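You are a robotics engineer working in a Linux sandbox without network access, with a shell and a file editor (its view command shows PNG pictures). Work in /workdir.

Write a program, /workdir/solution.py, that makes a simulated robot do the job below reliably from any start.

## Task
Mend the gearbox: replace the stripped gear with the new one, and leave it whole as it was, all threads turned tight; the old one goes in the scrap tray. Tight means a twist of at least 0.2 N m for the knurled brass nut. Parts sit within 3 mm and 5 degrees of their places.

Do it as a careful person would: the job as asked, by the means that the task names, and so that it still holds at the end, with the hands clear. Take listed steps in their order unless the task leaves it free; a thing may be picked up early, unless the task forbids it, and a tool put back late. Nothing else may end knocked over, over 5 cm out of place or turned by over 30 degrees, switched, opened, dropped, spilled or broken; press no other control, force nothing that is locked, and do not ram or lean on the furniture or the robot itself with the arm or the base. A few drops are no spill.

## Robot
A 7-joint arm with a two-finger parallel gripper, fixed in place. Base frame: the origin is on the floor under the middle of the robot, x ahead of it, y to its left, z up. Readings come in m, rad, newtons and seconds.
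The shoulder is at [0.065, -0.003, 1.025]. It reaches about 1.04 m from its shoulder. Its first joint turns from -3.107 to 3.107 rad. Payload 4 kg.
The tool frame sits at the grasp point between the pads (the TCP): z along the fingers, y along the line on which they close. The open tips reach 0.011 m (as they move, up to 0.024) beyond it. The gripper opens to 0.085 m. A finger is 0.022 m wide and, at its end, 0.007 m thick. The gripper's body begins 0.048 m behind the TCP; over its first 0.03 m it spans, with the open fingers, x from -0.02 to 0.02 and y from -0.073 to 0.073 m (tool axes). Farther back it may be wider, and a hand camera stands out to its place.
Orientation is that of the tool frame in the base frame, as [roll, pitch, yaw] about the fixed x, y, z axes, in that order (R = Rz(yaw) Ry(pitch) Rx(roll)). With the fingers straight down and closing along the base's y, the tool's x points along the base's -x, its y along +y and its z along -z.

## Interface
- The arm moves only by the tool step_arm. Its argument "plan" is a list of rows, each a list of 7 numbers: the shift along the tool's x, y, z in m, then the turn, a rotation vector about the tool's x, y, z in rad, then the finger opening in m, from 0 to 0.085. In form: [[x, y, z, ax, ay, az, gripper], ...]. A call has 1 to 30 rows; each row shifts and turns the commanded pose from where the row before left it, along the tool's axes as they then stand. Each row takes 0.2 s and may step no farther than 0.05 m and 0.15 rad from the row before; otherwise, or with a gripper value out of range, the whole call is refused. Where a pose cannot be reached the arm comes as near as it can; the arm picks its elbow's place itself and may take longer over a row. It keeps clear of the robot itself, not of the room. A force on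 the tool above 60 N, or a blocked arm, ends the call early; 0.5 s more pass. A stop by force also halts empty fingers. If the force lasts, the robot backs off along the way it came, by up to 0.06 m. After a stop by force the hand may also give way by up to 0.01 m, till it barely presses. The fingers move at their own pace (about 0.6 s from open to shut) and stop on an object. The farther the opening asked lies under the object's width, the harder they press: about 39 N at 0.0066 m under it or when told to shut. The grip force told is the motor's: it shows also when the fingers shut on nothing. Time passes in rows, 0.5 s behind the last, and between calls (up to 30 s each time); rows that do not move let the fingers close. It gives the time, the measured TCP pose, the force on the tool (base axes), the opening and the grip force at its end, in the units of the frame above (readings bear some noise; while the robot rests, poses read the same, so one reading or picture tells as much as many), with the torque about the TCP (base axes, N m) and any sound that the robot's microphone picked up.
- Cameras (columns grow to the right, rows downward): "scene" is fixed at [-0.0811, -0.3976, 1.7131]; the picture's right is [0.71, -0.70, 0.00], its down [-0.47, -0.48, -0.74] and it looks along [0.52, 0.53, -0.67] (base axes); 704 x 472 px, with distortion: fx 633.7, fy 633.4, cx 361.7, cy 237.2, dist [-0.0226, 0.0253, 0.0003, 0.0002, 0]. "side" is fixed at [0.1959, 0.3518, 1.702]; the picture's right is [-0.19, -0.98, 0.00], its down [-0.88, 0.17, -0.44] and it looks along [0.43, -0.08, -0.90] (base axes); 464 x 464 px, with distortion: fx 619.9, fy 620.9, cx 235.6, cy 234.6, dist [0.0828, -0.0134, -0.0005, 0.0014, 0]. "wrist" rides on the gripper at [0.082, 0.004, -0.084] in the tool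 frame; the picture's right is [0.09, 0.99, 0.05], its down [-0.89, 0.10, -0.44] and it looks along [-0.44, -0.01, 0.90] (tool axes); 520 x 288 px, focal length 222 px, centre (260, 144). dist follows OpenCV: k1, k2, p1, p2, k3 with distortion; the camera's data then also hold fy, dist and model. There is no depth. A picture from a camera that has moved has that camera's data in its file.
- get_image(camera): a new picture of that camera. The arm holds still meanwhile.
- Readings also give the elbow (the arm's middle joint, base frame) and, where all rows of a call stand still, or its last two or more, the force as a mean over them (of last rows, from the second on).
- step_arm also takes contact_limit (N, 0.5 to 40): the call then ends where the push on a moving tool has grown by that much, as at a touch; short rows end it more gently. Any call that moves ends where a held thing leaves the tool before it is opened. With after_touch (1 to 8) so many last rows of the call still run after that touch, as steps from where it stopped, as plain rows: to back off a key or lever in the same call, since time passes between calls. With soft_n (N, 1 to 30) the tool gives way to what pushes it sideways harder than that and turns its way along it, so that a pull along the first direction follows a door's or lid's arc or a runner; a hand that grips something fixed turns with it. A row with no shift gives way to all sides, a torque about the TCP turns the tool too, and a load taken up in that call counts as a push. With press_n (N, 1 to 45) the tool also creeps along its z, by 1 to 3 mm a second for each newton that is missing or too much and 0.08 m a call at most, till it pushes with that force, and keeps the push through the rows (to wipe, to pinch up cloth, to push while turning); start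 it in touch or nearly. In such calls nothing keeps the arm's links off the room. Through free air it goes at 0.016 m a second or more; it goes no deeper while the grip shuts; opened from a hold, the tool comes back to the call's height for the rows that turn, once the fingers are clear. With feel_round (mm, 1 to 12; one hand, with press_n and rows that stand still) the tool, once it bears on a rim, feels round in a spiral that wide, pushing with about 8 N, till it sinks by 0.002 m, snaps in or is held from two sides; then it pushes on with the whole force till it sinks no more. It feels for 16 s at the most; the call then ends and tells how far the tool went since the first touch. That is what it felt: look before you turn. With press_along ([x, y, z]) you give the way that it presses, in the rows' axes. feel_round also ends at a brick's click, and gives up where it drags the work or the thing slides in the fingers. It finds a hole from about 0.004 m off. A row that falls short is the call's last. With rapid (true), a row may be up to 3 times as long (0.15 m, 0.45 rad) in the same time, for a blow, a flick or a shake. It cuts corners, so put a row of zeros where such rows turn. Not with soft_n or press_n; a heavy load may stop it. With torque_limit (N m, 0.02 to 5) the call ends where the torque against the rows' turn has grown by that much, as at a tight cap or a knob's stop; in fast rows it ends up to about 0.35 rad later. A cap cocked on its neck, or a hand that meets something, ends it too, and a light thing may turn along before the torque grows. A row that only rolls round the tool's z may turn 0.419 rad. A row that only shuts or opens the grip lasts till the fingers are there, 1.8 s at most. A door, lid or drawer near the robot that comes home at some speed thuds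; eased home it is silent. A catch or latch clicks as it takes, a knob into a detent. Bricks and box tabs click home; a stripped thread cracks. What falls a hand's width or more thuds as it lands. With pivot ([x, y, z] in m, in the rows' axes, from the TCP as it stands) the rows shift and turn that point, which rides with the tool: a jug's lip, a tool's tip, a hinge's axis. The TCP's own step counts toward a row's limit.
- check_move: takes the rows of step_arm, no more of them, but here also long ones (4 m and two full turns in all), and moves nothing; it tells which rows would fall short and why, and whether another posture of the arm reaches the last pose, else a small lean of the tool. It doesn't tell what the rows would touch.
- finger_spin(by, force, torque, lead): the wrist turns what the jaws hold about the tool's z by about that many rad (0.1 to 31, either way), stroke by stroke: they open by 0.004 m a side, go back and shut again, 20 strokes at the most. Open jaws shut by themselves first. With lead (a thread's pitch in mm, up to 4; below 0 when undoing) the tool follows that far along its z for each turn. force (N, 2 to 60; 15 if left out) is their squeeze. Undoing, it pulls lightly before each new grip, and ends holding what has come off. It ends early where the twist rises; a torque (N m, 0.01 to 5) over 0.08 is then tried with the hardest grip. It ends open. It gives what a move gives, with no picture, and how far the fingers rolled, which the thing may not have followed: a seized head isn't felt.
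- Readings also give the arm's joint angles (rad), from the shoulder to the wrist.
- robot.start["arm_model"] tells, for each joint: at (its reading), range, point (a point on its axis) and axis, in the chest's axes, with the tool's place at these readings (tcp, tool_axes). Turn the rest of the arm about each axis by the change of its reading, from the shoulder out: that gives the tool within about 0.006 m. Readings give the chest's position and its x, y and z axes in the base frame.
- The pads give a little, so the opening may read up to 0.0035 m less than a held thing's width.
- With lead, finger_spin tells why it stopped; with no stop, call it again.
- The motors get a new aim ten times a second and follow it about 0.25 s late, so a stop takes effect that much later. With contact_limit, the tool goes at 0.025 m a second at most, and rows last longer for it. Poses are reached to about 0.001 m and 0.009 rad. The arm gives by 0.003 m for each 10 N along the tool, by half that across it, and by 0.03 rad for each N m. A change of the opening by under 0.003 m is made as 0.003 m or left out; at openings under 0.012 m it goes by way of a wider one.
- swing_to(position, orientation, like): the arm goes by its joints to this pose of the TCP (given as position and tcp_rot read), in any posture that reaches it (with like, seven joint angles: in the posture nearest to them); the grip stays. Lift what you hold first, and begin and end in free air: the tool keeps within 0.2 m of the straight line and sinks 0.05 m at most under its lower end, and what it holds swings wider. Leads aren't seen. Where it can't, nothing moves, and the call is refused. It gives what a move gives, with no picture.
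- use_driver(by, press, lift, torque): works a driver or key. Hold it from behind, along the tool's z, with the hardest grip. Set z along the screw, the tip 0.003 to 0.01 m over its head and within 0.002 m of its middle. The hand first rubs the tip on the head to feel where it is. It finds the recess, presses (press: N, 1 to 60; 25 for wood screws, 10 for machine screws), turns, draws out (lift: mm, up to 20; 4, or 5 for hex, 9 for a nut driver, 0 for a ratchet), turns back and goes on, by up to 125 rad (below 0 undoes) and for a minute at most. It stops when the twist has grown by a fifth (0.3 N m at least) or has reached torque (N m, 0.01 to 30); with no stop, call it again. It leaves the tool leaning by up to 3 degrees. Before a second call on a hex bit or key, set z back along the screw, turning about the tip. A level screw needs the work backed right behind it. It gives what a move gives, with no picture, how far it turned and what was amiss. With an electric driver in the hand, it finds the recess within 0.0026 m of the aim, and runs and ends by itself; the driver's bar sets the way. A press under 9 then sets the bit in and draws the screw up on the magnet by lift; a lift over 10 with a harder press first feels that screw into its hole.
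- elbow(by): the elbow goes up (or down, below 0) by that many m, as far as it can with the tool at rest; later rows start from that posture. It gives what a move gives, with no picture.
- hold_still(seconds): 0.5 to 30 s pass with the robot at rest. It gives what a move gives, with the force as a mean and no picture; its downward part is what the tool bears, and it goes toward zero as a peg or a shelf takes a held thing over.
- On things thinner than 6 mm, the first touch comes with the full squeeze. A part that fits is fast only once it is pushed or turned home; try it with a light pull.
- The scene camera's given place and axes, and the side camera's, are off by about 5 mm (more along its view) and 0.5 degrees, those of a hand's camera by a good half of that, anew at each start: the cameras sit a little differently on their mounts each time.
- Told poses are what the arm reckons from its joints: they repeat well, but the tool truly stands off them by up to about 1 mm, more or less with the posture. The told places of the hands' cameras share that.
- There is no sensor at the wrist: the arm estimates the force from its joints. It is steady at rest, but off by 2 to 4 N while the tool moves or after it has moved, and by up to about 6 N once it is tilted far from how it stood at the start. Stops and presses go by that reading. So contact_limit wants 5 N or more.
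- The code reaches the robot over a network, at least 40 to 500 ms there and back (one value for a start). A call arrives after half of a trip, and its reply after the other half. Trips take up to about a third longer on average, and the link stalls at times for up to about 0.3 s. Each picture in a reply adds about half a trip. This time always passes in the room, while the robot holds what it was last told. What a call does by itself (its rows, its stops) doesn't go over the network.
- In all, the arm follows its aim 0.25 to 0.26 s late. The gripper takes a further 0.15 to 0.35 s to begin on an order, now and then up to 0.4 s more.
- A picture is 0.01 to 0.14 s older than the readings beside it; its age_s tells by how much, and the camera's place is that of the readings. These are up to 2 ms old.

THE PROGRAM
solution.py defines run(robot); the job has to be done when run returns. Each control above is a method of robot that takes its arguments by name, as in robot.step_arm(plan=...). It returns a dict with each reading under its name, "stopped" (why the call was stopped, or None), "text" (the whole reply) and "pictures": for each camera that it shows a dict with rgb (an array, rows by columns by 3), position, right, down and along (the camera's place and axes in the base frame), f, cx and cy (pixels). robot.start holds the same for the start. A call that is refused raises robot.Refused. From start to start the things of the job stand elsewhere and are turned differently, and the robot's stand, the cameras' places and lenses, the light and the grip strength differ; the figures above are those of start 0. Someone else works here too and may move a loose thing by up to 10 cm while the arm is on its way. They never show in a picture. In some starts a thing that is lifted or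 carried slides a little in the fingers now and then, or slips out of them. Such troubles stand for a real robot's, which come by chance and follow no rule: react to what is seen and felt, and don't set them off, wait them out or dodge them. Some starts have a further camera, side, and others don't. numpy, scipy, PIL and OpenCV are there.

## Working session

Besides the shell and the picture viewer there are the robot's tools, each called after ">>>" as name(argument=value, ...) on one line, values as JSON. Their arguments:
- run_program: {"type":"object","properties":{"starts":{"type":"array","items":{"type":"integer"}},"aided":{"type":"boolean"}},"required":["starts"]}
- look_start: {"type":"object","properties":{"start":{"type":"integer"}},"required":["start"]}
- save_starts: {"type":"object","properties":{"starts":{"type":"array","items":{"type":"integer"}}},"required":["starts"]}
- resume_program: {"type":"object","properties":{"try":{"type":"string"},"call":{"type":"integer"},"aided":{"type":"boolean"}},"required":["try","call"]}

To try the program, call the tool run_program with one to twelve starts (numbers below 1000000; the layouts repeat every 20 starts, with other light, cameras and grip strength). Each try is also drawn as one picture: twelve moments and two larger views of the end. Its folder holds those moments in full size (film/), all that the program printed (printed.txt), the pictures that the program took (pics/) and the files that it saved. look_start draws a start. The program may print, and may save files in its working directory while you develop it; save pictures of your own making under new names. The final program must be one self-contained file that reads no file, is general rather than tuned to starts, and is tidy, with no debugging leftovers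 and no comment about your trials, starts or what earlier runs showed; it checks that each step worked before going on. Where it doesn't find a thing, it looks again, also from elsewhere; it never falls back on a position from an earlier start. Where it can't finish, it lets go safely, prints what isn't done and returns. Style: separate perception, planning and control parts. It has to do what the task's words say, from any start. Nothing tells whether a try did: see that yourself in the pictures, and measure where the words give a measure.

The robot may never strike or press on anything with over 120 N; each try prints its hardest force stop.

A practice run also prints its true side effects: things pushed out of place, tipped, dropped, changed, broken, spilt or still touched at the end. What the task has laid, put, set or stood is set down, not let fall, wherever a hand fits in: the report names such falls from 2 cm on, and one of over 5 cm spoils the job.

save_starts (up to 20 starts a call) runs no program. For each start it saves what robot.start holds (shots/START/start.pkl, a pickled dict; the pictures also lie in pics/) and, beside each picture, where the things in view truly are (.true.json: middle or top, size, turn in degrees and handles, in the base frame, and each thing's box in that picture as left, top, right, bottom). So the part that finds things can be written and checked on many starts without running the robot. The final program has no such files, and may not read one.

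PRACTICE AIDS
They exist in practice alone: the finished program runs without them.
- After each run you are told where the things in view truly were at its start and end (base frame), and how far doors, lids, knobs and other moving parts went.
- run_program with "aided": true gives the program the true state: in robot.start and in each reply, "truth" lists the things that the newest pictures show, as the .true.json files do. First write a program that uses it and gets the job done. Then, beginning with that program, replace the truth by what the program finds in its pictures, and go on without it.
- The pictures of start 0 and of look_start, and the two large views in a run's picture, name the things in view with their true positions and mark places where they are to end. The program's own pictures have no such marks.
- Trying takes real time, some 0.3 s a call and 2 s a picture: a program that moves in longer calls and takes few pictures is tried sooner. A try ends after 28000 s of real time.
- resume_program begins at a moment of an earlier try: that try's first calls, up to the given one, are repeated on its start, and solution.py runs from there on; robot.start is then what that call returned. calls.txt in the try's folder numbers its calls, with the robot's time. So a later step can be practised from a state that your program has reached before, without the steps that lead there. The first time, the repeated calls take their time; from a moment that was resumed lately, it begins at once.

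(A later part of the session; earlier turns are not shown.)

```bash
cd /workdir && cat dev/src/10_geometry.py dev/src/12_parts.py dev/src/24_bench.py
```

```text
"""Mend the gearbox: swap its stripped middle gear for the new one and close it up again.

The file has five parts: geometry, perception, planning, control and the job itself.
Lengths are in metres, angles in radians and places in the robot's base frame.
"""
from contextlib import suppress
from copy import copy
from dataclasses import dataclass, field, replace
from functools import lru_cache
from itertools import product

import cv2
import numpy as np
from scipy import ndimage
from scipy.spatial.transform import Rotation

# ======================================================================================
# Geometry: frames, and the shapes of the parts at unit scale
# ======================================================================================

UP = np.array([0.0, 0.0, 1.0])


def turn(rotation_vector):
    return cv2.Rodrigues(np.asarray(rotation_vector, float))[0]


def turn_between(start, end):
    """The rotation vector that takes one set of axes to another."""
    return Rotation.from_matrix(end @ start.T).as_rotvec()


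def wrap(angle, period=2 * np.pi):
    return (angle + period / 2) % period - period / 2


def unit(vector):
    return vector / np.maximum(np.linalg.norm(vector, axis=-1, keepdims=True), 1e-12)


def heading(angle):
    return np.array([np.cos(angle), np.sin(angle), 0.0])


def bearing(vector):
    return float(np.arctan2(vector[1], vector[0]))


def at_height(point, z):
    return np.array([point[0], point[1], z])


def apart(a, b):
    """Distance between two points as seen from above."""
    return float(np.hypot(a[0] - b[0], a[1] - b[1]))


def arc(start, end):
    """The shortest rotation vector that takes one direction to another."""
    axis = np.cross(start, end)
    return unit(axis) * np.arctan2(np.linalg.norm(axis), start @ end)


def circle(radius, count=32, centre=(0.0, 0.0)):
    angles = np.arange(count) * 2 * np.pi / count
    return np.column_stack([np.cos(angles), np.sin(angles)]) * radius + centre


def oblong(x0, x1, half_width):
    return np.array([[x0, -half_width], [x1, -half_width], [x1, half_width], [x0, half_width]])


def rounded_square(half_side, radius):
    corner = circle(radius, 8) @ turn(np.pi / 8 * UP)[:2, :2]
    return corner + np.sign(corner) * (half_side - corner.max())


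def raised(flat, z):
    return np.column_stack([flat, np.full(len(flat), z)])


def grid(*steps):
    return np.stack(np.meshgrid(*steps, indexing="ij"), axis=-1)


@dataclass(frozen=True)
class Frame:
    """The place, attitude and scale of a thing."""
    origin: np.ndarray
    axes: np.ndarray = field(default_factory=lambda: np.eye(3))
    scale: float = 1.0

    def to_world(self, points):
        return self.scale * np.asarray(points, float) @ self.axes.T + self.origin

    def to_local(self, points):
        return (np.asarray(points, float) - self.origin) @ self.axes / self.scale

    def nudged(self, change):
        """Shifted by change[:3] and turned about its origin by change[3:6]."""
        return Frame(self.origin + change[:3], turn(change[3:6]) @ self.axes, self.scale)

    def shifted(self, by):
        return replace(self, origin=self.origin + by)

    def spun(self, angle):
        """Turned about the upright through its origin."""
        return replace(self, axes=turn(angle * UP) @ self.axes)

    def raised_to(self, z):
        return replace(self, origin=at_height(self.origin, max(z, self.origin[2])))

    def carrying(self, local):
        """Where a frame that is given in this one stands."""
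        return Frame(self.origin + self.axes @ local.origin, self.axes @ local.axes, local.scale)

    def within(self, outer):
        """This frame as it is seen from another one."""
        return Frame((self.origin - outer.origin) @ outer.axes, outer.axes.T @ self.axes, self.scale)

    def way_to(self, end, step, angle):
        """Frames along the shortest way to another one, at most a step and an angle apart."""
        change = np.array([end.origin - self.origin, turn_between(self.axes, end.axes)])
        count = 1 + int(max(np.linalg.norm(change, axis=1) / [step, angle]))
        return [self.nudged(change.ravel() * (k + 1) / count) for k in range(count)]

    @property
    def inverse(self):
        return Frame(np.zeros(3)).within(self)

    @property
    def yaw(self):
        return bearing(self.axes[:, 0])

    @property
    def tilt(self):
        return float(np.arccos(np.clip(self.axes[2, 2], -1, 1)))


class Shape:
    """A body of upright convex prisms, kept as points along its edges."""

    def __init__(self, spacing=0.003):
        self.spacing = spacing
        self.edges = np.zeros((0, 4, 3))  # point, tangent and the normals of the two faces
        self.rounded = np.zeros(0, bool)  # such an edge shows only as an outline
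        self.solids = []  # each prism's planes
        self.hulls = []  # each prism's corners

    @property
    def corners(self):
        return np.vstack(self.hulls)

    def _edge(self, start, end, face_a, face_b, rounded=False):
        count = max(1, round(np.linalg.norm(end - start) / self.spacing))
        rows = [[start + (end - start) * (k + 0.5) / count, unit(end - start), face_a, face_b]
                for k in range(count)]
        self.edges = np.concatenate([self.edges, rows])
        self.rounded = np.concatenate([self.rounded, [rounded] * count])

    def prism(self, outline, z0, z1, foot=True, top=True):
        low, high = raised(outline, z0), raised(outline, z1)
        walls = unit(np.cross(np.roll(low, -1, axis=0) - low, UP))
        for k, wall in enumerate(walls):
            following = (k + 1) % len(walls)
            if top:
                self._edge(high[k], high[following], UP, wall)
                self._edge(low[k], high[k], walls[k - 1], wall, rounded=True)
            if foot:
                self._edge(low[k], low[following], -UP, wall)
        offsets = np.concatenate([np.sum(walls * low, axis=1), [z1, -z0]])
        self.solids.append((np.vstack([walls, UP, -UP]), offsets - 1e-4))
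        self.hulls.append(np.vstack([low, high]))
        return self

    def marking(self, outline, z, facing=1):
        """A closed line in a level face, such as a bore's mouth."""
        points = raised(outline, z)
        for start, end in zip(points, np.roll(points, -1, axis=0)):
            self._edge(start, end, facing * UP, facing * UP)
        return self

    def seen_from(self, eye):
        """Points and tangents of the edges that show from a place in the body's frame."""
        rays = eye - self.edges[:, 0]
        one, other = np.einsum("nk,nfk->fn", unit(rays), self.edges[:, 2:])
        grazing = 0.12 * (one != other)  # the edges of a face so foreshortened can't be told apart
        shown = np.where(self.rounded, one * other < 0, np.maximum(one, other) > grazing)
        points, tangents, rays = self.edges[shown, 0], self.edges[shown, 1], rays[shown]
        clear = np.ones(len(points), bool)
        for normals, offsets in self.solids:
            rate = rays @ normals.T + 1e-12
            reach = (offsets - points @ normals.T) / rate
            enters = np.where(rate < 0, reach, 0).max(axis=1)
            clear &= enters >= np.where(rate > 0, reach, 1).min(axis=1)
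        return points[clear], tangents[clear]


@dataclass(frozen=True)
class Hold:
    """A place on a part's z axis where the pads can take it."""
    height: float
    width: float
    closing: int = None  # the part's axis along which the fingers close; None for any diameter
    shoulder: float = -np.inf  # the height of a wider body's face, which the fingers have to clear
    slides: tuple = (0, 0.007, -0.007)  # how far beside the axis the pads' middle may be


@dataclass(frozen=True, eq=False)
class Part:
    """A loose thing. Its frame sits in the middle of its main body."""
    name: str
    shape: Shape
    half: tuple  # half the main body's length, width and height
    hue: float  # from 0 for red to 1 for yellow; None for white
    warmth: float = 0.28  # how far its red outweighs its blue
    period: float = 0.0  # the turn after which it looks the same; 0 if it is round
    holds: tuple = ()
    seat: tuple = None  # its place in the gearbox's frame


TEETH = 24  # a gear's x axis runs through a gap between two of them
GEAR_ROOT = circle(0.0214, 36)
GEAR_SHAPE = (Shape().prism(GEAR_ROOT, -0.0044, 0.0044, foot=False, top=False)
              .marking(GEAR_ROOT, 0.0044).marking(GEAR_ROOT, -0.0044, -1)
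              .prism(circle(0.0095, 16), 0.0044, 0.0153, foot=False)
              .marking(circle(0.005, 20), 0.0153).marking(circle(0.005, 20), -0.0044, -1))
GEAR_HOLDS = (Hold(0.010, 0.019, shoulder=0.0044), Hold(0.0, 0.048))
NUT_SHAPE = (Shape().prism(circle(0.01225), -0.0046, 0.0046)
             .prism(circle(0.006, 16), -0.0098, -0.0046, top=False)
             .marking(circle(0.0031, 16), 0.0046).marking(circle(0.0031, 16), -0.0098, -1))
NUT_HOLDS = (Hold(0.0, 0.0245), Hold(-0.0055, 0.012, shoulder=-0.0046))
BRIDGE_SHAPE = Shape(0.004).prism(oblong(-0.061, 0.061, 0.0105), -0.005, 0.005)
for hole, face in product((-0.0505, 0.0076, 0.0505), (1, -1)):
    BRIDGE_SHAPE.marking(circle(0.0034, 12, (hole, 0)), 0.005 * face, face)
BRIDGE_HOLDS = tuple(Hold(0.0, width, closing, slides=(0, 0.02, -0.02, 0.035, -0.035, 0.05, -0.05))
                     for width, closing in ((0.021, 1), (0.010, 2)))
TRAY_FLOOR = -0.007
TRAY_SHAPE = (Shape(0.005).marking(rounded_square(0.048, 0.011), 0.011)
              .marking(rounded_square(0.0445, 0.008), 0.011)
              .prism(oblong(-0.046, 0.046, 0.046), -0.011, TRAY_FLOOR, foot=False, top=False))
for quarter in range(4):
    TRAY_SHAPE.prism(oblong(0.044, 0.048, 0.046) @ turn(quarter * np.pi / 2 * UP)[:2, :2],
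                     -0.011, 0.011, foot=False, top=False)

NEW_GEAR = Part("new gear", GEAR_SHAPE, (0.0245, 0.0245, 0.0044), hue=None, period=2 * np.pi / TEETH,
                holds=GEAR_HOLDS, seat=(0, 0, -0.0262))
OLD_GEAR = replace(NEW_GEAR, name="stripped gear", hue=0.66, period=0.0)
NUT = Part("brass nut", NUT_SHAPE, (0.0125, 0.0125, 0.0046), hue=0.66,
           holds=NUT_HOLDS, seat=(0, 0, 0.0098))
BRIDGE = Part("bearing bridge", BRIDGE_SHAPE, (0.061, 0.0105, 0.005), hue=0.39, warmth=0.6,
              period=2 * np.pi, holds=BRIDGE_HOLDS, seat=(-0.0076, 0, -0.005))
TRAY = Part("scrap tray", TRAY_SHAPE, (0.048, 0.048, 0.011), hue=0.04, period=np.pi / 2)

# The gearbox's frame sits on the stud, level with the bridge's top; x points to the output gear.
TABLE_LEVEL, PLATE_LEVEL, THREAD_TOP, STUD_TIP = -0.0623, -0.0322, 0.006, 0.012
WALL_SIDE_LIMIT = -0.285  # the hand stays within this x: a wall stands at that end of the bench
PINION = (-0.0351, 0, -0.027)
PLATE_OUTLINE = oblong(-0.0713, 0.0771, 0.0387)
PLATE = Shape().marking(PLATE_OUTLINE, PLATE_LEVEL)
CLOSED_GEARBOX = (Shape(0.007).marking(PLATE_OUTLINE, PLATE_LEVEL)
                  .prism(oblong(-0.0686, 0.0534, 0.0105), -0.010, 0)
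                  .prism(circle(0.01225), 0.0058, 0.015)
                  .marking(circle(0.0034, 10, (0.0429, 0)), 0)
                  .marking(circle(0.0034, 10, (-0.0581, 0)), 0))
HOUSING = (Shape(1).prism(PLATE_OUTLINE, TABLE_LEVEL, PLATE_LEVEL)
           .prism(oblong(-0.090, 0.096, 0.012), TABLE_LEVEL, -0.054)  # lugs
           .prism(oblong(-0.047, -0.024, 0.044) + (0, 0.044), TABLE_LEVEL, -0.034)  # motor
           .prism(circle(0.014, 12, PINION[:2]), PLATE_LEVEL, -0.022)
           .prism(circle(0.021, 12, (0.0429, 0)), PLATE_LEVEL, -0.022)  # output gear
           .prism(circle(0.009, 12, (0.0429, 0)), PLATE_LEVEL, -0.011)
           .prism(circle(0.004, 8, (0.0429, 0)), PLATE_LEVEL, 0)  # posts
           .prism(circle(0.005, 8, (-0.0581, 0)), PLATE_LEVEL, 0)
           .prism(circle(0.004, 8), PLATE_LEVEL, STUD_TIP))

FINGERS_DOWN = np.diag([-1.0, 1.0, -1.0])
WIDE_OPEN = 0.085
PAD_HALF_WIDTH = 0.011


def attitude(yaw, lean=(0, 0, 0)):
    """The tool's axes: fingers down, turned by yaw and then leant by a rotation vector."""
    return turn(lean) @ turn(yaw * UP) @ FINGERS_DOWN


def tip_reach(opening):
    """How far the fingertips stand beyond the TCP."""
    return 0.0241 - 0.0131 * (max(opening, 0) / WIDE_OPEN) ** 2.4


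def finger_blocks(opening):
    """The fingers and their links in the tool's frame, as blocks of 2 x 2 x 2 corners."""
    tip, inner = tip_reach(opening), opening / 2
    sections = [(tip, PAD_HALF_WIDTH, inner, inner + 0.007),
                (tip - 0.012, PAD_HALF_WIDTH, inner, inner + 0.009),
                (tip - 0.038, 0.012, inner, inner + 0.018),
                (tip - 0.045, 0.020, inner, inner + 0.031),
                (-0.075, 0.020, 0.005, 0.073)]
    return [np.array([[[(x, side * y, z) for x in (-half, half)] for y in span]
                      for z, half, *span in pair])
            for pair in zip(sections, sections[1:]) for side in (1, -1)]


# ======================================================================================
# Perception: the wrist camera, and what is known of the bench
# ======================================================================================

def pose_in(reply):
    return Frame(np.array(reply["position"], float),
                 Rotation.from_euler("xyz", reply["tcp_rot"]).as_matrix())


class WristCamera:
    """Takes pictures in which the hand is left out."""

    def __init__(self, robot):
        self.robot = robot
        self.mount, self.balance = np.zeros(6), np.ones(3)
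        first = Picture(robot.start["pictures"]["wrist"], self.mount, self.balance)
        self.on_tool = first.told.within(pose_in(robot.start))

    def tool_in(self, picture):
        """The tool's pose when a picture was taken."""
        return picture.told.carrying(self.on_tool.inverse)

    def picture(self, opening):
        data = self.robot.get_image(camera="wrist")["pictures"]["wrist"]
        picture = Picture(data, self.mount, self.balance)
        for block in finger_blocks(opening):
            picture.hide(self.tool_in(picture).to_world(block.reshape(-1, 3)))
        return picture


def bare_patches(picture):
    """The wide, smooth areas of a picture: nothing stands between them and the camera."""
    fine, coarse = (cv2.GaussianBlur(picture.rgb, (0, 0), sigma) for sigma in (0.9, 2.0))
    detail = np.linalg.norm(fine - coarse, axis=2)
    rough = detail > 0.015 * picture.light + 2.5 * np.percentile(detail, 40)
    marks = ndimage.label(rough, np.ones((3, 3)))[0]
    rough &= np.bincount(marks.ravel())[marks] >= 8
    smooth = 1 - cv2.morphologyEx(rough.astype(np.uint8), cv2.MORPH_CLOSE, disc(4))
    return ndimage.binary_propagation(cv2.erode(smooth, disc(11), borderValue=0) > 0, mask=smooth > 0)


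class Bench:
    """The gearbox, the places of the loose parts, and the space that other things take up."""
    SPAN, CELL, VOXEL, LAYER, TALLEST = 1.2, 0.002, 0.008, 0.01, 0.29

    def __init__(self, gearbox):
        self.gearbox = gearbox
        self.table = gearbox.to_world([0, 0, TABLE_LEVEL])[2]
        self.places = {part: seat_of(part, gearbox) for part in (NUT, BRIDGE, OLD_GEAR)}
        self.corner = gearbox.origin[:2] - self.SPAN / 2
        self.size = round(self.SPAN / self.CELL)
        steps = np.arange(self.VOXEL / 2, self.SPAN, self.VOXEL)
        self.voxels = grid(self.corner[0] + steps, self.corner[1] + steps,
                           self.table + np.arange(0, self.TALLEST, self.LAYER))
        # How often each voxel was seen against something unknown, something known, or bare ground.
        self.votes = np.zeros((3, *self.voxels.shape[:3]), np.int16)

    def rise_over_seat(self, part):
        return self.places[part].origin[2] - seat_of(part, self.gearbox).origin[2]

    def entry_height(self, part):
        """How far above its seat a part is when its foot meets the stud's tip."""
        return (STUD_TIP - part.seat[2] - part.shape.corners[:, 2].min()) * self.gearbox.scale

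    def may_be_on_stud(self, part):
        return part is not TRAY and part in self.places and not self.is_aside(part)

    def is_on_stud(self, part):
        off = self.places[part].within(seat_of(part, self.gearbox))
        return np.hypot(*off.origin[:2]) < 0.004 and off.tilt < 0.5

    def is_seated(self, part):
        off = self.places[part].within(seat_of(part, self.gearbox))
        square = part is not BRIDGE or max(off.tilt, abs(off.yaw)) < 0.08
        return self.is_on_stud(part) and square and abs(off.origin[2]) < 0.0025

    def is_aside(self, part):
        """Whether a part lies clear of the gearbox's works."""
        x, y, z = self.gearbox.to_local(self.places[part].to_world(part.shape.edges[:, 0])).T
        return not np.any((np.abs(x) < 0.08) & (np.abs(y) < 0.04) & (z > PLATE_LEVEL))

    def is_parked(self, part):
        """Whether a part lies on the bench by itself."""
        under = self.cells(self.places[part].to_world(part.shape.edges[:, 0]))
        return self.known_heights(part)[under].max() < self.table + 0.001

    def is_in_tray(self, part):
        x, y, z = self.places[TRAY].to_local(self.places[part].origin)
        return max(abs(x), abs(y)) < 0.028 and z < 0.02

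    def ground_under(self, part, point):
        """The lowest level on which a part with its middle over a point can rest."""
        return self.known_heights(part)[self.cells(circle(part.half[0] / 2, centre=point[:2]))].min()

    def odds_of_places(self, part):
        """A function that tells how likely a part's middle is to be at a point.

        It doesn't float, as the parts printed on the leaflet do, nor lie within a thing of its
        looks; and where the mat used to be bare, there is nothing else to take for it.
        """
        body = disc(round(part.half[1] / self.CELL))
        ground = cv2.dilate(self.known_heights(part), body)
        highest = ground + min(part.half[0], 0.03) + 0.006
        bare = cv2.erode(np.uint8(self.bare_mat()), body, iterations=2) & (ground < self.table + 0.001)
        likes = [place.origin for other, place in self.places.items()
                 if other is not part and (other.shape is part.shape or other.hue == part.hue)]
        likes.append(self.gearbox.to_world(PINION))

        def odds(point):
            cell = self.cells(point)
            possible = point[2] < highest[cell] and np.linalg.norm(likes - point, axis=1).min() > 0.016
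            return possible * (1.25 if bare[cell] else 1.0)

        return odds

    def update(self, part, place, pictures):
        """Take in a part's new place, and whatever else the same pictures show to have changed."""
        self.places[part] = place
        if part is not TRAY and self.is_seated(part):
            self.places[part] = seat_of(part, self.gearbox)
        for other, known in self.places.items():
            views = showing(pictures, known)
            if (other is not part and len(views) > 1 and self.is_aside(other)
                    and rating(other, views, refined(other, views, known)) < LIKELY):
                score, moved = matches(other, views, known.origin, 0.18, self, tumbled=False)[0]
                self.places[other] = moved if score > CERTAIN else known
        for picture in pictures:
            self.note(picture)

    def solids(self, without=None):
        """The corners of each convex piece of the known things."""
        bodies = [(part.shape, place) for part, place in self.places.items() if part is not without]
        return [place.to_world(hull) for shape, place in bodies + [(HOUSING, self.gearbox)]
                for hull in shape.hulls]

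    def note(self, picture):
        known = np.zeros(picture.usable.shape, np.uint8)
        for corners in self.solids():
            pixels = picture.project(corners)
            if np.abs(pixels).max() < 2000:
                cv2.fillConvexPoly(known, cv2.convexHull(pixels.astype(np.int32)), 1)
        kinds = np.where(cv2.dilate(known, disc(8)), 2, 1 + 2 * bare_patches(picture))
        behind = sample((kinds * picture.usable).astype(np.uint8), picture.project(self.voxels),
                        cv2.INTER_NEAREST)
        self.votes += [behind == kind for kind in (1, 2, 3)]

    def note_obstacle(self, part, place):
        """Remember that a part met something on its way down to the bench."""
        x, y, z = np.moveaxis(place.to_local(self.voxels), -1, 0)
        self.votes[0][(np.abs(x) < part.half[0]) & (np.abs(y) < 0.02) & (z < 0)] = 1000

    def cells(self, points):
        """The indices of the maps' cells under some points."""
        found = np.clip((points[..., :2] - self.corner) // self.CELL, 0, self.size - 1).astype(int)
        return found[..., 0], found[..., 1]

    def _as_cells(self, columns):
        return cv2.resize(columns.astype(np.float32), (self.size,) * 2, interpolation=cv2.INTER_NEAREST)

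    def known_heights(self, without):
        heights = np.full((self.size,) * 2, self.table, np.float32)
        for corners in sorted(self.solids(without), key=lambda solid: solid[:, 2].max()):
            outline = cv2.convexHull(np.column_stack(self.cells(corners)[::-1]).astype(np.int32))
            cv2.fillConvexPoly(heights, outline, float(corners[:, 2].max()))
        return heights

    def other_heights(self):
        """How high the space reaches that the pictures have not shown to be empty."""
        views = self.votes.sum(axis=0)
        taken = np.where(views == 0, 0.15, np.where(self.votes[0] > 0.75 * views, 1.0, -2.5))
        columns = np.pad(taken, ((0, 0), (0, 0), (1, 0))).cumsum(axis=2).argmax(axis=2)
        return self._as_cells(self.table + self.LAYER * ndimage.median_filter(columns, 3))

    def bare_mat(self):
        """The cells of the wide stretches of bare mat that adjoin the gearbox."""
        unknown, _, bare = self.votes[..., 0]
        patches = ndimage.label(ndimage.binary_opening(bare > unknown))[0]
        near = np.linalg.norm(self.voxels[:, :, 0] - self.gearbox.origin, axis=2) < 0.17
        sizes = np.bincount(patches[near], minlength=2)[1:]
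        return self._as_cells(np.isin(patches, 1 + np.flatnonzero(sizes > 0.3 * sizes.max()))) > 0
```

```bash
cd /workdir && cat dev/src/30_planning.py; cat dev/build.sh dev/spy.py dev/t_spin.py dev/ed.py dev/lg.sh
```

```text
# ======================================================================================
# Planning: what the arm reaches, and where the hand fits
# ======================================================================================

def filled(block, counts):
    """Points spread through a block of 2 x 2 x 2 corners."""
    shares = [np.linspace([1, 0], [0, 1], count) for count in counts]
    return np.einsum("ai,bj,ck,ijkx->abcx", *shares, block).reshape(-1, 3)


@lru_cache(maxsize=64)
def finger_points(opening):
    return np.vstack([filled(block, (3, 4, 5)) for block in finger_blocks(opening)])


def wrist_points(camera):
    """Points on the wrist and on all that stands out from it, in the tool's frame."""
    wrist = [raised(circle(0.046, 16), z) for z in np.arange(-0.36, -0.07, 0.02)]
    sides = np.linspace(-0.022, 0.022, 4)
    fittings = [camera.to_world(grid(sides, sides, [-0.03, 0.004])),
                grid([0.07, 0.095], 2 * sides, [-0.19, -0.15]), grid([-0.068], sides, [-0.15, -0.11])]
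    return np.vstack(wrist + [points.reshape(-1, 3) for points in fittings])


class Linkage:
    """The arm's kinematics, and the bounds within which the hand stays."""
    HAND_LENGTH, ARM_LENGTH = 0.31, 0.722  # from the wrist to the TCP, and to the shoulder at most
    MOST_ROLL, LEAST_BEND = 2.7, 0.3  # of the wrist, which would flip over if it came straight

    def __init__(self, start, camera):
        model = start["arm_model"]
        chest = Frame(np.array(start["chest position"], float), np.array(start["chest axes"]).T)
        self.rest, self.limits = np.array(model["at"]), np.array(model["range"]) + [0.05, -0.05]
        self.limits[5, 0] = self.LEAST_BEND
        self.points, self.axes = chest.to_world(model["point"]), model["axis"] @ chest.axes.T
        self.tool = pose_in(start)
        self.shoulder = at_height(self.points[0], self.points[1, 2])
        self.wrist = wrist_points(camera)
        self.gearbox = None  # once it is found, it tells where the wall is

    def hand(self, opening):
        return np.vstack([finger_points(opening), self.wrist])

    def azimuth(self, point):
        return bearing(point - self.shoulder)

    def yaw_and_lean(self, pose):
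        """A pose's attitude, with the yaw counted as the wrist would roll to it."""
        lean = arc(-UP, pose.axes[:, 2])
        unrolled = self.azimuth(pose.origin) - np.pi
        return unrolled + wrap(bearing(turn(-lean) @ -pose.axes[:, 0]) - unrolled), lean

    def between(self, start, end, step, roll):
        """Poses along the straight way to an end, at most a step and a roll apart."""
        (yaw0, lean0), (yaw1, lean1) = self.yaw_and_lean(start), self.yaw_and_lean(end)
        count = 1 + int(max(np.linalg.norm(end.origin - start.origin) / step,
                            (abs(yaw1 - yaw0) + np.linalg.norm(lean1 - lean0)) / roll))
        way = np.linspace([*start.origin, yaw0, *lean0], [*end.origin, yaw1, *lean1], count + 1)
        return [Frame(row[:3], attitude(row[3], row[4:])) for row in way[1:]]

    def overstep(self, pose):
        """By how much the hand would come too near to the wall."""
        if self.gearbox is None:
            return 0.0
        points = self.gearbox.to_local(pose.to_world(self.hand(0.04)))
        return max(WALL_SIDE_LIMIT - points[:, 0].min() * self.gearbox.scale, 0.0)

    def pulled_in(self, pose):
        """A pose, drawn back from the wall, and towards the robot if the arm is too short for it."""
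        if self.gearbox is not None:
            pose = pose.shifted(self.overstep(pose) * self.gearbox.axes[:, 0])
        wrist = pose.to_world([0, 0, -self.HAND_LENGTH]) - self.shoulder
        excess = np.hypot(*wrist[:2]) - np.sqrt(max(self.ARM_LENGTH ** 2 - wrist[2] ** 2, 0.01))
        return pose.shifted(-max(excess, 0) * unit(at_height(wrist, 0)))

    def _forward(self, joints):
        link, points, axes = Frame(np.zeros(3)), [], []
        for point, axis, angle in zip(self.points, self.axes, joints - self.rest):
            points.append(link.to_world(point))
            axes.append(link.axes @ axis)
            link = link.carrying(Frame(point - turn(axis * angle) @ point, turn(axis * angle)))
        tool = link.carrying(self.tool)
        return tool, np.hstack([np.cross(axes, tool.origin - points), axes]).T

    def posture(self, pose):
        """Joint angles that reach a pose with the elbow up, or None."""
        azimuth = self.azimuth(pose.origin)
        roll = np.pi - azimuth + self.yaw_and_lean(pose)[0]
        joints = np.array([azimuth, 0.8, 0.0, 1.2, 0.0, 1.15, roll])
        for _ in range(60):
            tool, slopes = self._forward(joints)
            miss = np.concatenate([pose.origin - tool.origin, turn_between(tool.axes, pose.axes)])
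            if np.abs(miss).max() < 5e-4:
                inside = np.all((joints > self.limits[:, 0]) & (joints < self.limits[:, 1]))
                return joints if inside and abs(roll) < self.MOST_ROLL else None
            slopes[:, 2] = 0
            joints = joints + np.clip(np.linalg.solve(slopes.T @ slopes + 1e-4 * np.eye(7),
                                                      slopes.T @ miss), -0.3, 0.3)
        return None


class Room:
    """Height maps of the bench with one part taken out, each grown sideways by a margin."""
    KNOWN_MARGINS, OTHER_MARGINS = (0.002, 0.005, 0.010), (0.004, 0.016)

    def __init__(self, bench, without=None):
        self.cells = bench.cells
        self.known = self._grown(bench.known_heights(without), self.KNOWN_MARGINS)
        self.other = self._grown(bench.other_heights(), self.OTHER_MARGINS)

    @staticmethod
    def _grown(heights, margins):
        return [cv2.dilate(heights, disc(round(margin / Bench.CELL))) for margin in margins]

    def depth(self, points, heights):
        """How far points would have to rise to get out of a map."""
        return float((heights[self.cells(points)] - points[:, 2]).max())

    def crowding(self, points):
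        """A cost that grows with the number of points close to anything."""
        cells = self.cells(points)
        counts = [np.sum(heights[cells] > points[:, 2]) for heights in self.known[1:] + self.other]
        return float(np.sqrt(counts) @ [0.4, 0.1, 0.4, 0.1])


@dataclass(frozen=True)
class Grasp:
    """A part between the pads."""
    part: Part
    place: Frame  # in the tool's frame
    width: float

    @property
    def loose(self):
        return min(self.width + 0.014, WIDE_OPEN)

    @property
    def tight(self):
        return max(self.width - 0.009, 0.0)

    @property
    def slant(self):
        """The angle between the part's axis and the fingers."""
        return np.pi - self.place.tilt

    @property
    def square(self):
        return self.slant < 0.06 and abs(self.place.origin[0]) < 0.003

    @property
    def least_tilt(self):
        """How near to upright the hand can set the part down, leaning as far as it may."""
        x, y, _ = self.place.axes[:, 2]
        most = MOST_SIDE_LEAN if abs(y) > abs(x) else MOST_BACK_LEAN if x > 0 else MOST_CAMERA_LEAN
        return max(self.slant - most - 0.01, 0.0)

    @property
    def points(self):
        return self.place.to_world(np.vstack([self.part.shape.edges[:, 0], self.part.shape.corners]))

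    def pose_for(self, place):
        """The tool's pose at which the part is at a place."""
        return place.carrying(self.place.inverse)

    def touching_down(self, axes):
        """The tool's pose that has the part so turned over the origin, with nothing below z = 0."""
        pose = self.pose_for(Frame(np.zeros(3), axes))
        points = np.vstack([self.points, finger_points(self.width), finger_points(self.loose)])
        return pose.shifted(-pose.to_world(points)[:, 2].min() * UP)


# The tool may lean far with the camera up, but little towards the camera or a finger.
MOST_BACK_LEAN, MOST_CAMERA_LEAN, MOST_SIDE_LEAN = np.radians([60, 30, 36])
FINGER_GAP = 0.0015  # between the fingertips and whatever is under them


class Planner:
    """Chooses the tool's poses for looking, grasping, setting down and travelling."""

    def __init__(self, linkage, camera):
        self.linkage, self.camera = linkage, camera
        self.doubted = []  # poses at which the fingers got no hold

    def viewpoint(self, target, height, yaw, right=0.0, down=-0.15):
        """The pose at a height from which a target shows at given slopes from the camera's axis.

        The camera is turned away from the wall if there is no room for it at the given yaw.
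        """
        for axes in (attitude(yaw), attitude(yaw - np.pi / 2)):
            camera = Frame(np.zeros(3), axes).carrying(self.camera)
            ray = camera.axes @ [right, down, 1]
            eye = target - ray * (target[2] - height - camera.origin[2]) / ray[2]
            pose = Frame(eye - camera.origin, axes)
            if self.linkage.overstep(pose) < 0.015:
                break
        return self.linkage.pulled_in(pose)

    def clear_height(self, room, poses, opening, grasp=None):
        """The lowest height of the TCP at which the hand and its load clear everything."""
        points = self.linkage.hand(opening)
        if grasp is not None:
            points = np.vstack([points, grasp.points])
        return max(pose.origin[2] + gap + room.depth(pose.to_world(points), heights)
                   for pose in poses
                   for heights, gap in ((room.known[-1], 0.010), (room.other[-1], 0.015)))

    def _cheapest(self, room, options, handy_yaw):
        """Of (cost, pose, grasp) options, the pose and grasp that suit best, or None for both."""
        options = [(cost + self._effort(pose, handy_yaw), pose, grasp) for cost, pose, grasp in options]
        best_cost, best = np.inf, (None, None)
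        for cost, pose, grasp in sorted(options, key=lambda option: option[0]):
            if cost >= best_cost:
                break
            above = pose.shifted(0.04 * UP)
            if apart(self.linkage.pulled_in(above).origin, above.origin) > 0:
                continue
            points = pose.to_world(self.linkage.hand(grasp.loose))
            cost += room.crowding(points)
            if (cost < best_cost and room.depth(points, room.known[0]) < 0.001
                    and self.linkage.posture(pose) is not None):
                best_cost, best = cost, (pose, grasp)
        return best

    def _effort(self, pose, handy_yaw):
        """A cost for leaning the hand, for rolling it away from a yaw, and for repeating a failure."""
        yaw, lean = self.linkage.yaw_and_lean(pose)
        repeats = sum(apart(pose.origin, other.origin) < 0.01 and np.abs(pose.axes - other.axes).max() < 0.4
                      for other in self.doubted)
        return 0.25 * abs(yaw - handy_yaw) + np.linalg.norm(lean) + 0.5 * repeats

    def work_yaw(self, gearbox):
        """The tool's yaw along the gearbox, taken from the end that rolls the wrist least."""
        sideways = self.linkage.azimuth(gearbox.origin) - 2.0
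        return sideways + wrap(gearbox.yaw - sideways, np.pi)

    def view_yaw(self, bench, part, point):
        """The tool's yaw at which nothing known hides a part from the camera, if there is one."""
        heights, climb = bench.known_heights(part), np.arange(0.005, 0.08, 0.005)[:, None]

        def hidden(yaw):
            sight = point + climb * UP - (0.012 + 0.65 * climb) * heading(yaw)
            return np.any(heights[bench.cells(sight)] > sight[:, 2])

        return min(self.work_yaw(bench.gearbox) - np.arange(3) * np.pi / 2, key=hidden)

    def _grasp_attitudes(self, place, hold, bench):
        if hold.closing is None:
            axis = place.axes[:, 2]
            level = np.cross(UP, axis) if abs(axis[2]) < 0.97 else bench.gearbox.axes[:, 1]
            first = unit(level - axis * (level @ axis))
            closings = [turn(angle * axis) @ first for angle in np.arange(24) * np.pi / 12]
        else:
            closings = [place.axes[:, hold.closing], -place.axes[:, hold.closing]]
        for closing in closings:
            if abs(closing[2]) <= np.sin(MOST_SIDE_LEAN):
                down = unit(closing * closing[2] - UP)
                for pitch in np.radians([-30, -20, -10, 0, 10, 20, 30, 45, 60]):
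                    yield turn(pitch * closing) @ np.column_stack([np.cross(closing, down), closing, down])

    @staticmethod
    def _pads_on(room, place, hold, axes, slide):
        """The pose that has the pads on a hold as deep as there is room, and the share they cover."""
        width = hold.width * place.scale
        tip, across = tip_reach(width), place.axes[:, 1 if hold.closing == 2 else 2]
        middle, beside = place.to_world(hold.height * UP), slide * np.cross(across, axes[:, 1])
        downhill = np.clip(-1.5 * axes[2, 0], -1, 1)  # a leaning pad takes the part with its lower corner
        on_pad = [0.007 * downhill, 0, tip - 0.007 + 0.0025 * abs(downhill)]
        pose = Frame(middle + beside - axes @ on_pad, axes)

        points, side = pose.to_world(finger_points(width)), np.sign(hold.height - hold.shoulder)
        into_part = np.max(side * (hold.shoulder - place.to_local(points)[:, 2])) * place.scale
        if into_part > 0 and side * place.axes[2, 2] < 0.55:
            return pose, 0.0
        pose = pose.shifted(max(0, FINGER_GAP + max(into_part, room.depth(points, room.known[0]))) * UP)
        touch = middle if hold.closing is None else middle + beside
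        x, _, z = pose.to_local(touch + np.linspace(-0.0045, 0.0045, 19)[:, None] * across).T
        return pose, np.mean((np.abs(x) < PAD_HALF_WIDTH) & (z < tip))

    def grasp(self, bench, room, part):
        """The pose and grasp with which to take a part from where it lies."""
        place, options = bench.places[part], []
        for hold in part.holds:
            for axes, slide in product(self._grasp_attitudes(place, hold, bench), hold.slides):
                pose, cover = self._pads_on(room, place, hold, axes, slide)
                if cover > 0.35:
                    grasp = Grasp(part, place.within(pose), hold.width * place.scale)
                    insecure = 2 * (1 - cover) + 10 * grasp.width + 4 * bool(slide) + 20 * abs(slide)
                    options.append((insecure + grasp.slant + 8 * grasp.least_tilt, pose, grasp))
        return self._cheapest(room, options, self.work_yaw(bench.gearbox))

    def _uprights(self, bench, grasp):
        """A held part's attitudes that are as upright as its grasp allows, all the way round."""
        for yaw in bench.gearbox.yaw + np.arange(12) * np.pi / 6:
            hanging = attitude(yaw) @ grasp.place.axes
            righting = unit(arc(hanging[:, 2], UP)) * (grasp.slant - grasp.least_tilt)
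            yield turn(righting) @ hanging

    def parking(self, bench, room, grasp, handy_yaw):
        """The pose that lays a held part on bare mat near the gearbox, or None."""
        free = bench.bare_mat() & (room.known[0] < bench.table + 0.001)
        leeway = ndimage.distance_transform_edt(free) * bench.CELL
        steps = np.arange(-0.26, 0.26, 0.02)
        offsets = grid(steps, steps, [0]).reshape(-1, 3)
        spots = offsets @ bench.gearbox.axes.T + at_height(bench.gearbox.origin, bench.table)
        out = np.linalg.norm((spots - self.linkage.shoulder)[:, :2], axis=1)
        awkwardness = (3 * np.linalg.norm(offsets, axis=1) + 10 * np.maximum(out - 0.6, 0)
                       + 15 * np.maximum(WALL_SIDE_LIMIT + 0.19 - offsets[:, 0], 0))
        options = []
        for axes in self._uprights(bench, grasp):
            outline = spots[:, None] + grasp.part.shape.edges[::3, 0] @ axes.T
            margin = leeway[bench.cells(outline)].min(axis=1)
            costs = awkwardness + 20 * np.maximum(0.07 - margin, 0)
            pose = grasp.touching_down(axes)
            options += [(costs[k], pose.shifted(spots[k]), grasp)
                        for k in np.argsort(costs + 100 * (margin < 0.012))[:40] if margin[k] >= 0.012]
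        return self._cheapest(room, options, handy_yaw)[0]

    def scrapping(self, bench, room, grasp, handy_yaw):
        """The pose that lays a held gear in the tray, aslant if the tray is far out, or None."""
        floor = bench.places[TRAY].to_world([0, 0, TRAY_FLOOR])
        outward = heading(self.linkage.azimuth(floor))
        options = []
        for yaw, lean in product(np.arange(12) * np.pi / 6, (0, 0.1, 0.2, 0.3, 0.42)):
            axes = attitude(bench.gearbox.yaw + yaw, lean * np.cross(outward, UP))
            pose = grasp.touching_down(axes @ grasp.place.axes)
            options += [(2 * lean + 20 * inward, pose.shifted(floor - inward * outward), grasp)
                        for inward in (0, 0.01)]
        return self._cheapest(room, options, handy_yaw)[0]

    def seating(self, bench, room, grasp):
        """The pose at which a held part is at its seat, or None."""
        seat = seat_of(grasp.part, bench.gearbox)
        options = [(0, grasp.pose_for(seat.spun(yaw)), grasp)
                   for yaw in np.arange(0, 2 * np.pi - 0.01, grasp.part.period or np.pi / 12)]
        return self._cheapest(room, options, self.work_yaw(bench.gearbox))[0]


#!/bin/sh
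# build.sh [dev [extra files]]
cd /workdir/dev
if [ "$1" = dev ]; then shift; cat src/*.py debug.py spy.py "$@" > ../solution.py; else cat src/*.py > ../solution.py; fi
python3 -c "exec(open('/workdir/solution.py').read())" && wc -l ../solution.py


def _d(f):
    if f is None: return None
    if isinstance(f,list): return _d(f[0]) if f and isinstance(f[0],tuple) else [_d(v) for v in f]
    if isinstance(f,tuple): return tuple(_d(v) for v in f)
    if isinstance(f,Frame): return '[%.1f %.1f %.1f y%.0f t%.0f]'%(*(f.origin*1e3),np.degrees(f.yaw),np.degrees(f.tilt))
    if isinstance(f,Grasp): return 'G'+_d(f.place)
    if isinstance(f,(float,np.floating)): return round(float(f),4)
    if isinstance(f,np.ndarray): return np.round(f*1e3,1).tolist()
    return f
def _spy(owner,name):
    get,put=(owner.__getitem__,owner.__setitem__) if isinstance(owner,dict) else (lambda n:getattr(owner,n),lambda n,v:setattr(owner,n,v))
    f=get(name)
    def spy(*a,**k):
        t=_time.process_time(); r=f(*a,**k)
        LOG.note({'matches':'best_match'}.get(name,name),*[v.name for v in a if isinstance(v,Part)],k or ({'tumbled':a[-1]} if name=='matches' else ''),_d(r),'%.1fs'%(_time.process_time()-t)); return r
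    put(name,spy)
for _n in('matches','worth_a_look','on_stud','tracked','shift_in_hand','find_gearbox'): _spy(globals(),_n)
for _n in('grasp','parking','scrapping','seating'): _spy(Planner,_n)
_spy(Arm,'start_thread')
_bring=Mender.bring
def _save(m,name):
    b=m.bench; _pickle.dump(dict(mount=m.camera.mount,bal=m.camera.balance,box=vars(b.gearbox),places={p.name:vars(f) for p,f in b.places.items()},votes=__import__('zlib').compress(b.votes.tobytes(),1),call=LOG.k),open(name,'wb'))
def bring(self,part,*a,**k):
    LOG.note('=== BRING',part.name,a[0].__name__); _save(self,'state%03d.pkl'%LOG.k); _bring(self,part,*a,**k)
Mender.bring=bring
_print=print
def print(*a,**k):
    _print(*a,**k)
    if 'file' not in k: LOG.note('PRINT',*a)
import sys,glob,pickle,re,numpy as np
for run in sorted(sum((glob.glob('/workdir/runs/'+a) for a in sys.argv[1:]),[])):
    f=sorted(glob.glob(run+'/state*.pkl'))
    if not f: continue
    s=pickle.load(open(f[0],'rb')); z0=s['box']['origin'][2]+0.0098*s['box']['scale']+0.0164
    out=[]; prev=None; n=0
    for l in open(run+'/log.txt'):
        if not re.match(r'\d+ [\d.]+ ',l): continue
        z=lambda l:(eval(re.search(r'\[[-\d., ]+\]',l).group(0))[2]-z0)*1e3
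        if 'finger_spin' in l:
            if 'finger_spin' not in prev: n+=1; out.append('| %s %.1f F%s'%('U' if 'unscrew' in l else 'T',z(prev),re.search(r'F \[.*?, .*?, (.*?)\]',prev).group(1)))
            if n>2: out.pop(); break
            out.append('(%.0f/%s) %.1f'%(float(re.search(r"rolled': ([-\d.]+)",l).group(1)),re.search(r"strokes': (\d+)",l).group(1),z(l)))
        prev=l
    print(run[-7:],*out)
def sub(f,a,b):
    f='/workdir/dev/src/'+f+'.py'; s=open(f).read(); assert s.count(a)==1,(f,a,s.count(a)); open(f,'w').write(s.replace(a,b))
def span(f,a,b,new):
    f='/workdir/dev/src/'+f+'.py'; s=open(f).read(); i=s.index(a); j=s.index(b,i); open(f,'w').write(s[:i]+new+s[j:])
#!/bin/sh
# lg.sh run pattern before after
grep -B$3 -A$4 -- "$2" /workdir/runs/$1/log.txt | grep -v "swing<cross  .*[0-9]  $\|set_fingers<travel" | sed "s/{'contact_limit': \([0-9]*\)}/c\1/; s/{'tumbled': \(.\)[a-z]*}/\1/; s/ M -\?[0-9.]* w/ w/; s/stopped in row [0-9]*: //; s/, /,/g" | cut -c1-${5:-190}
```

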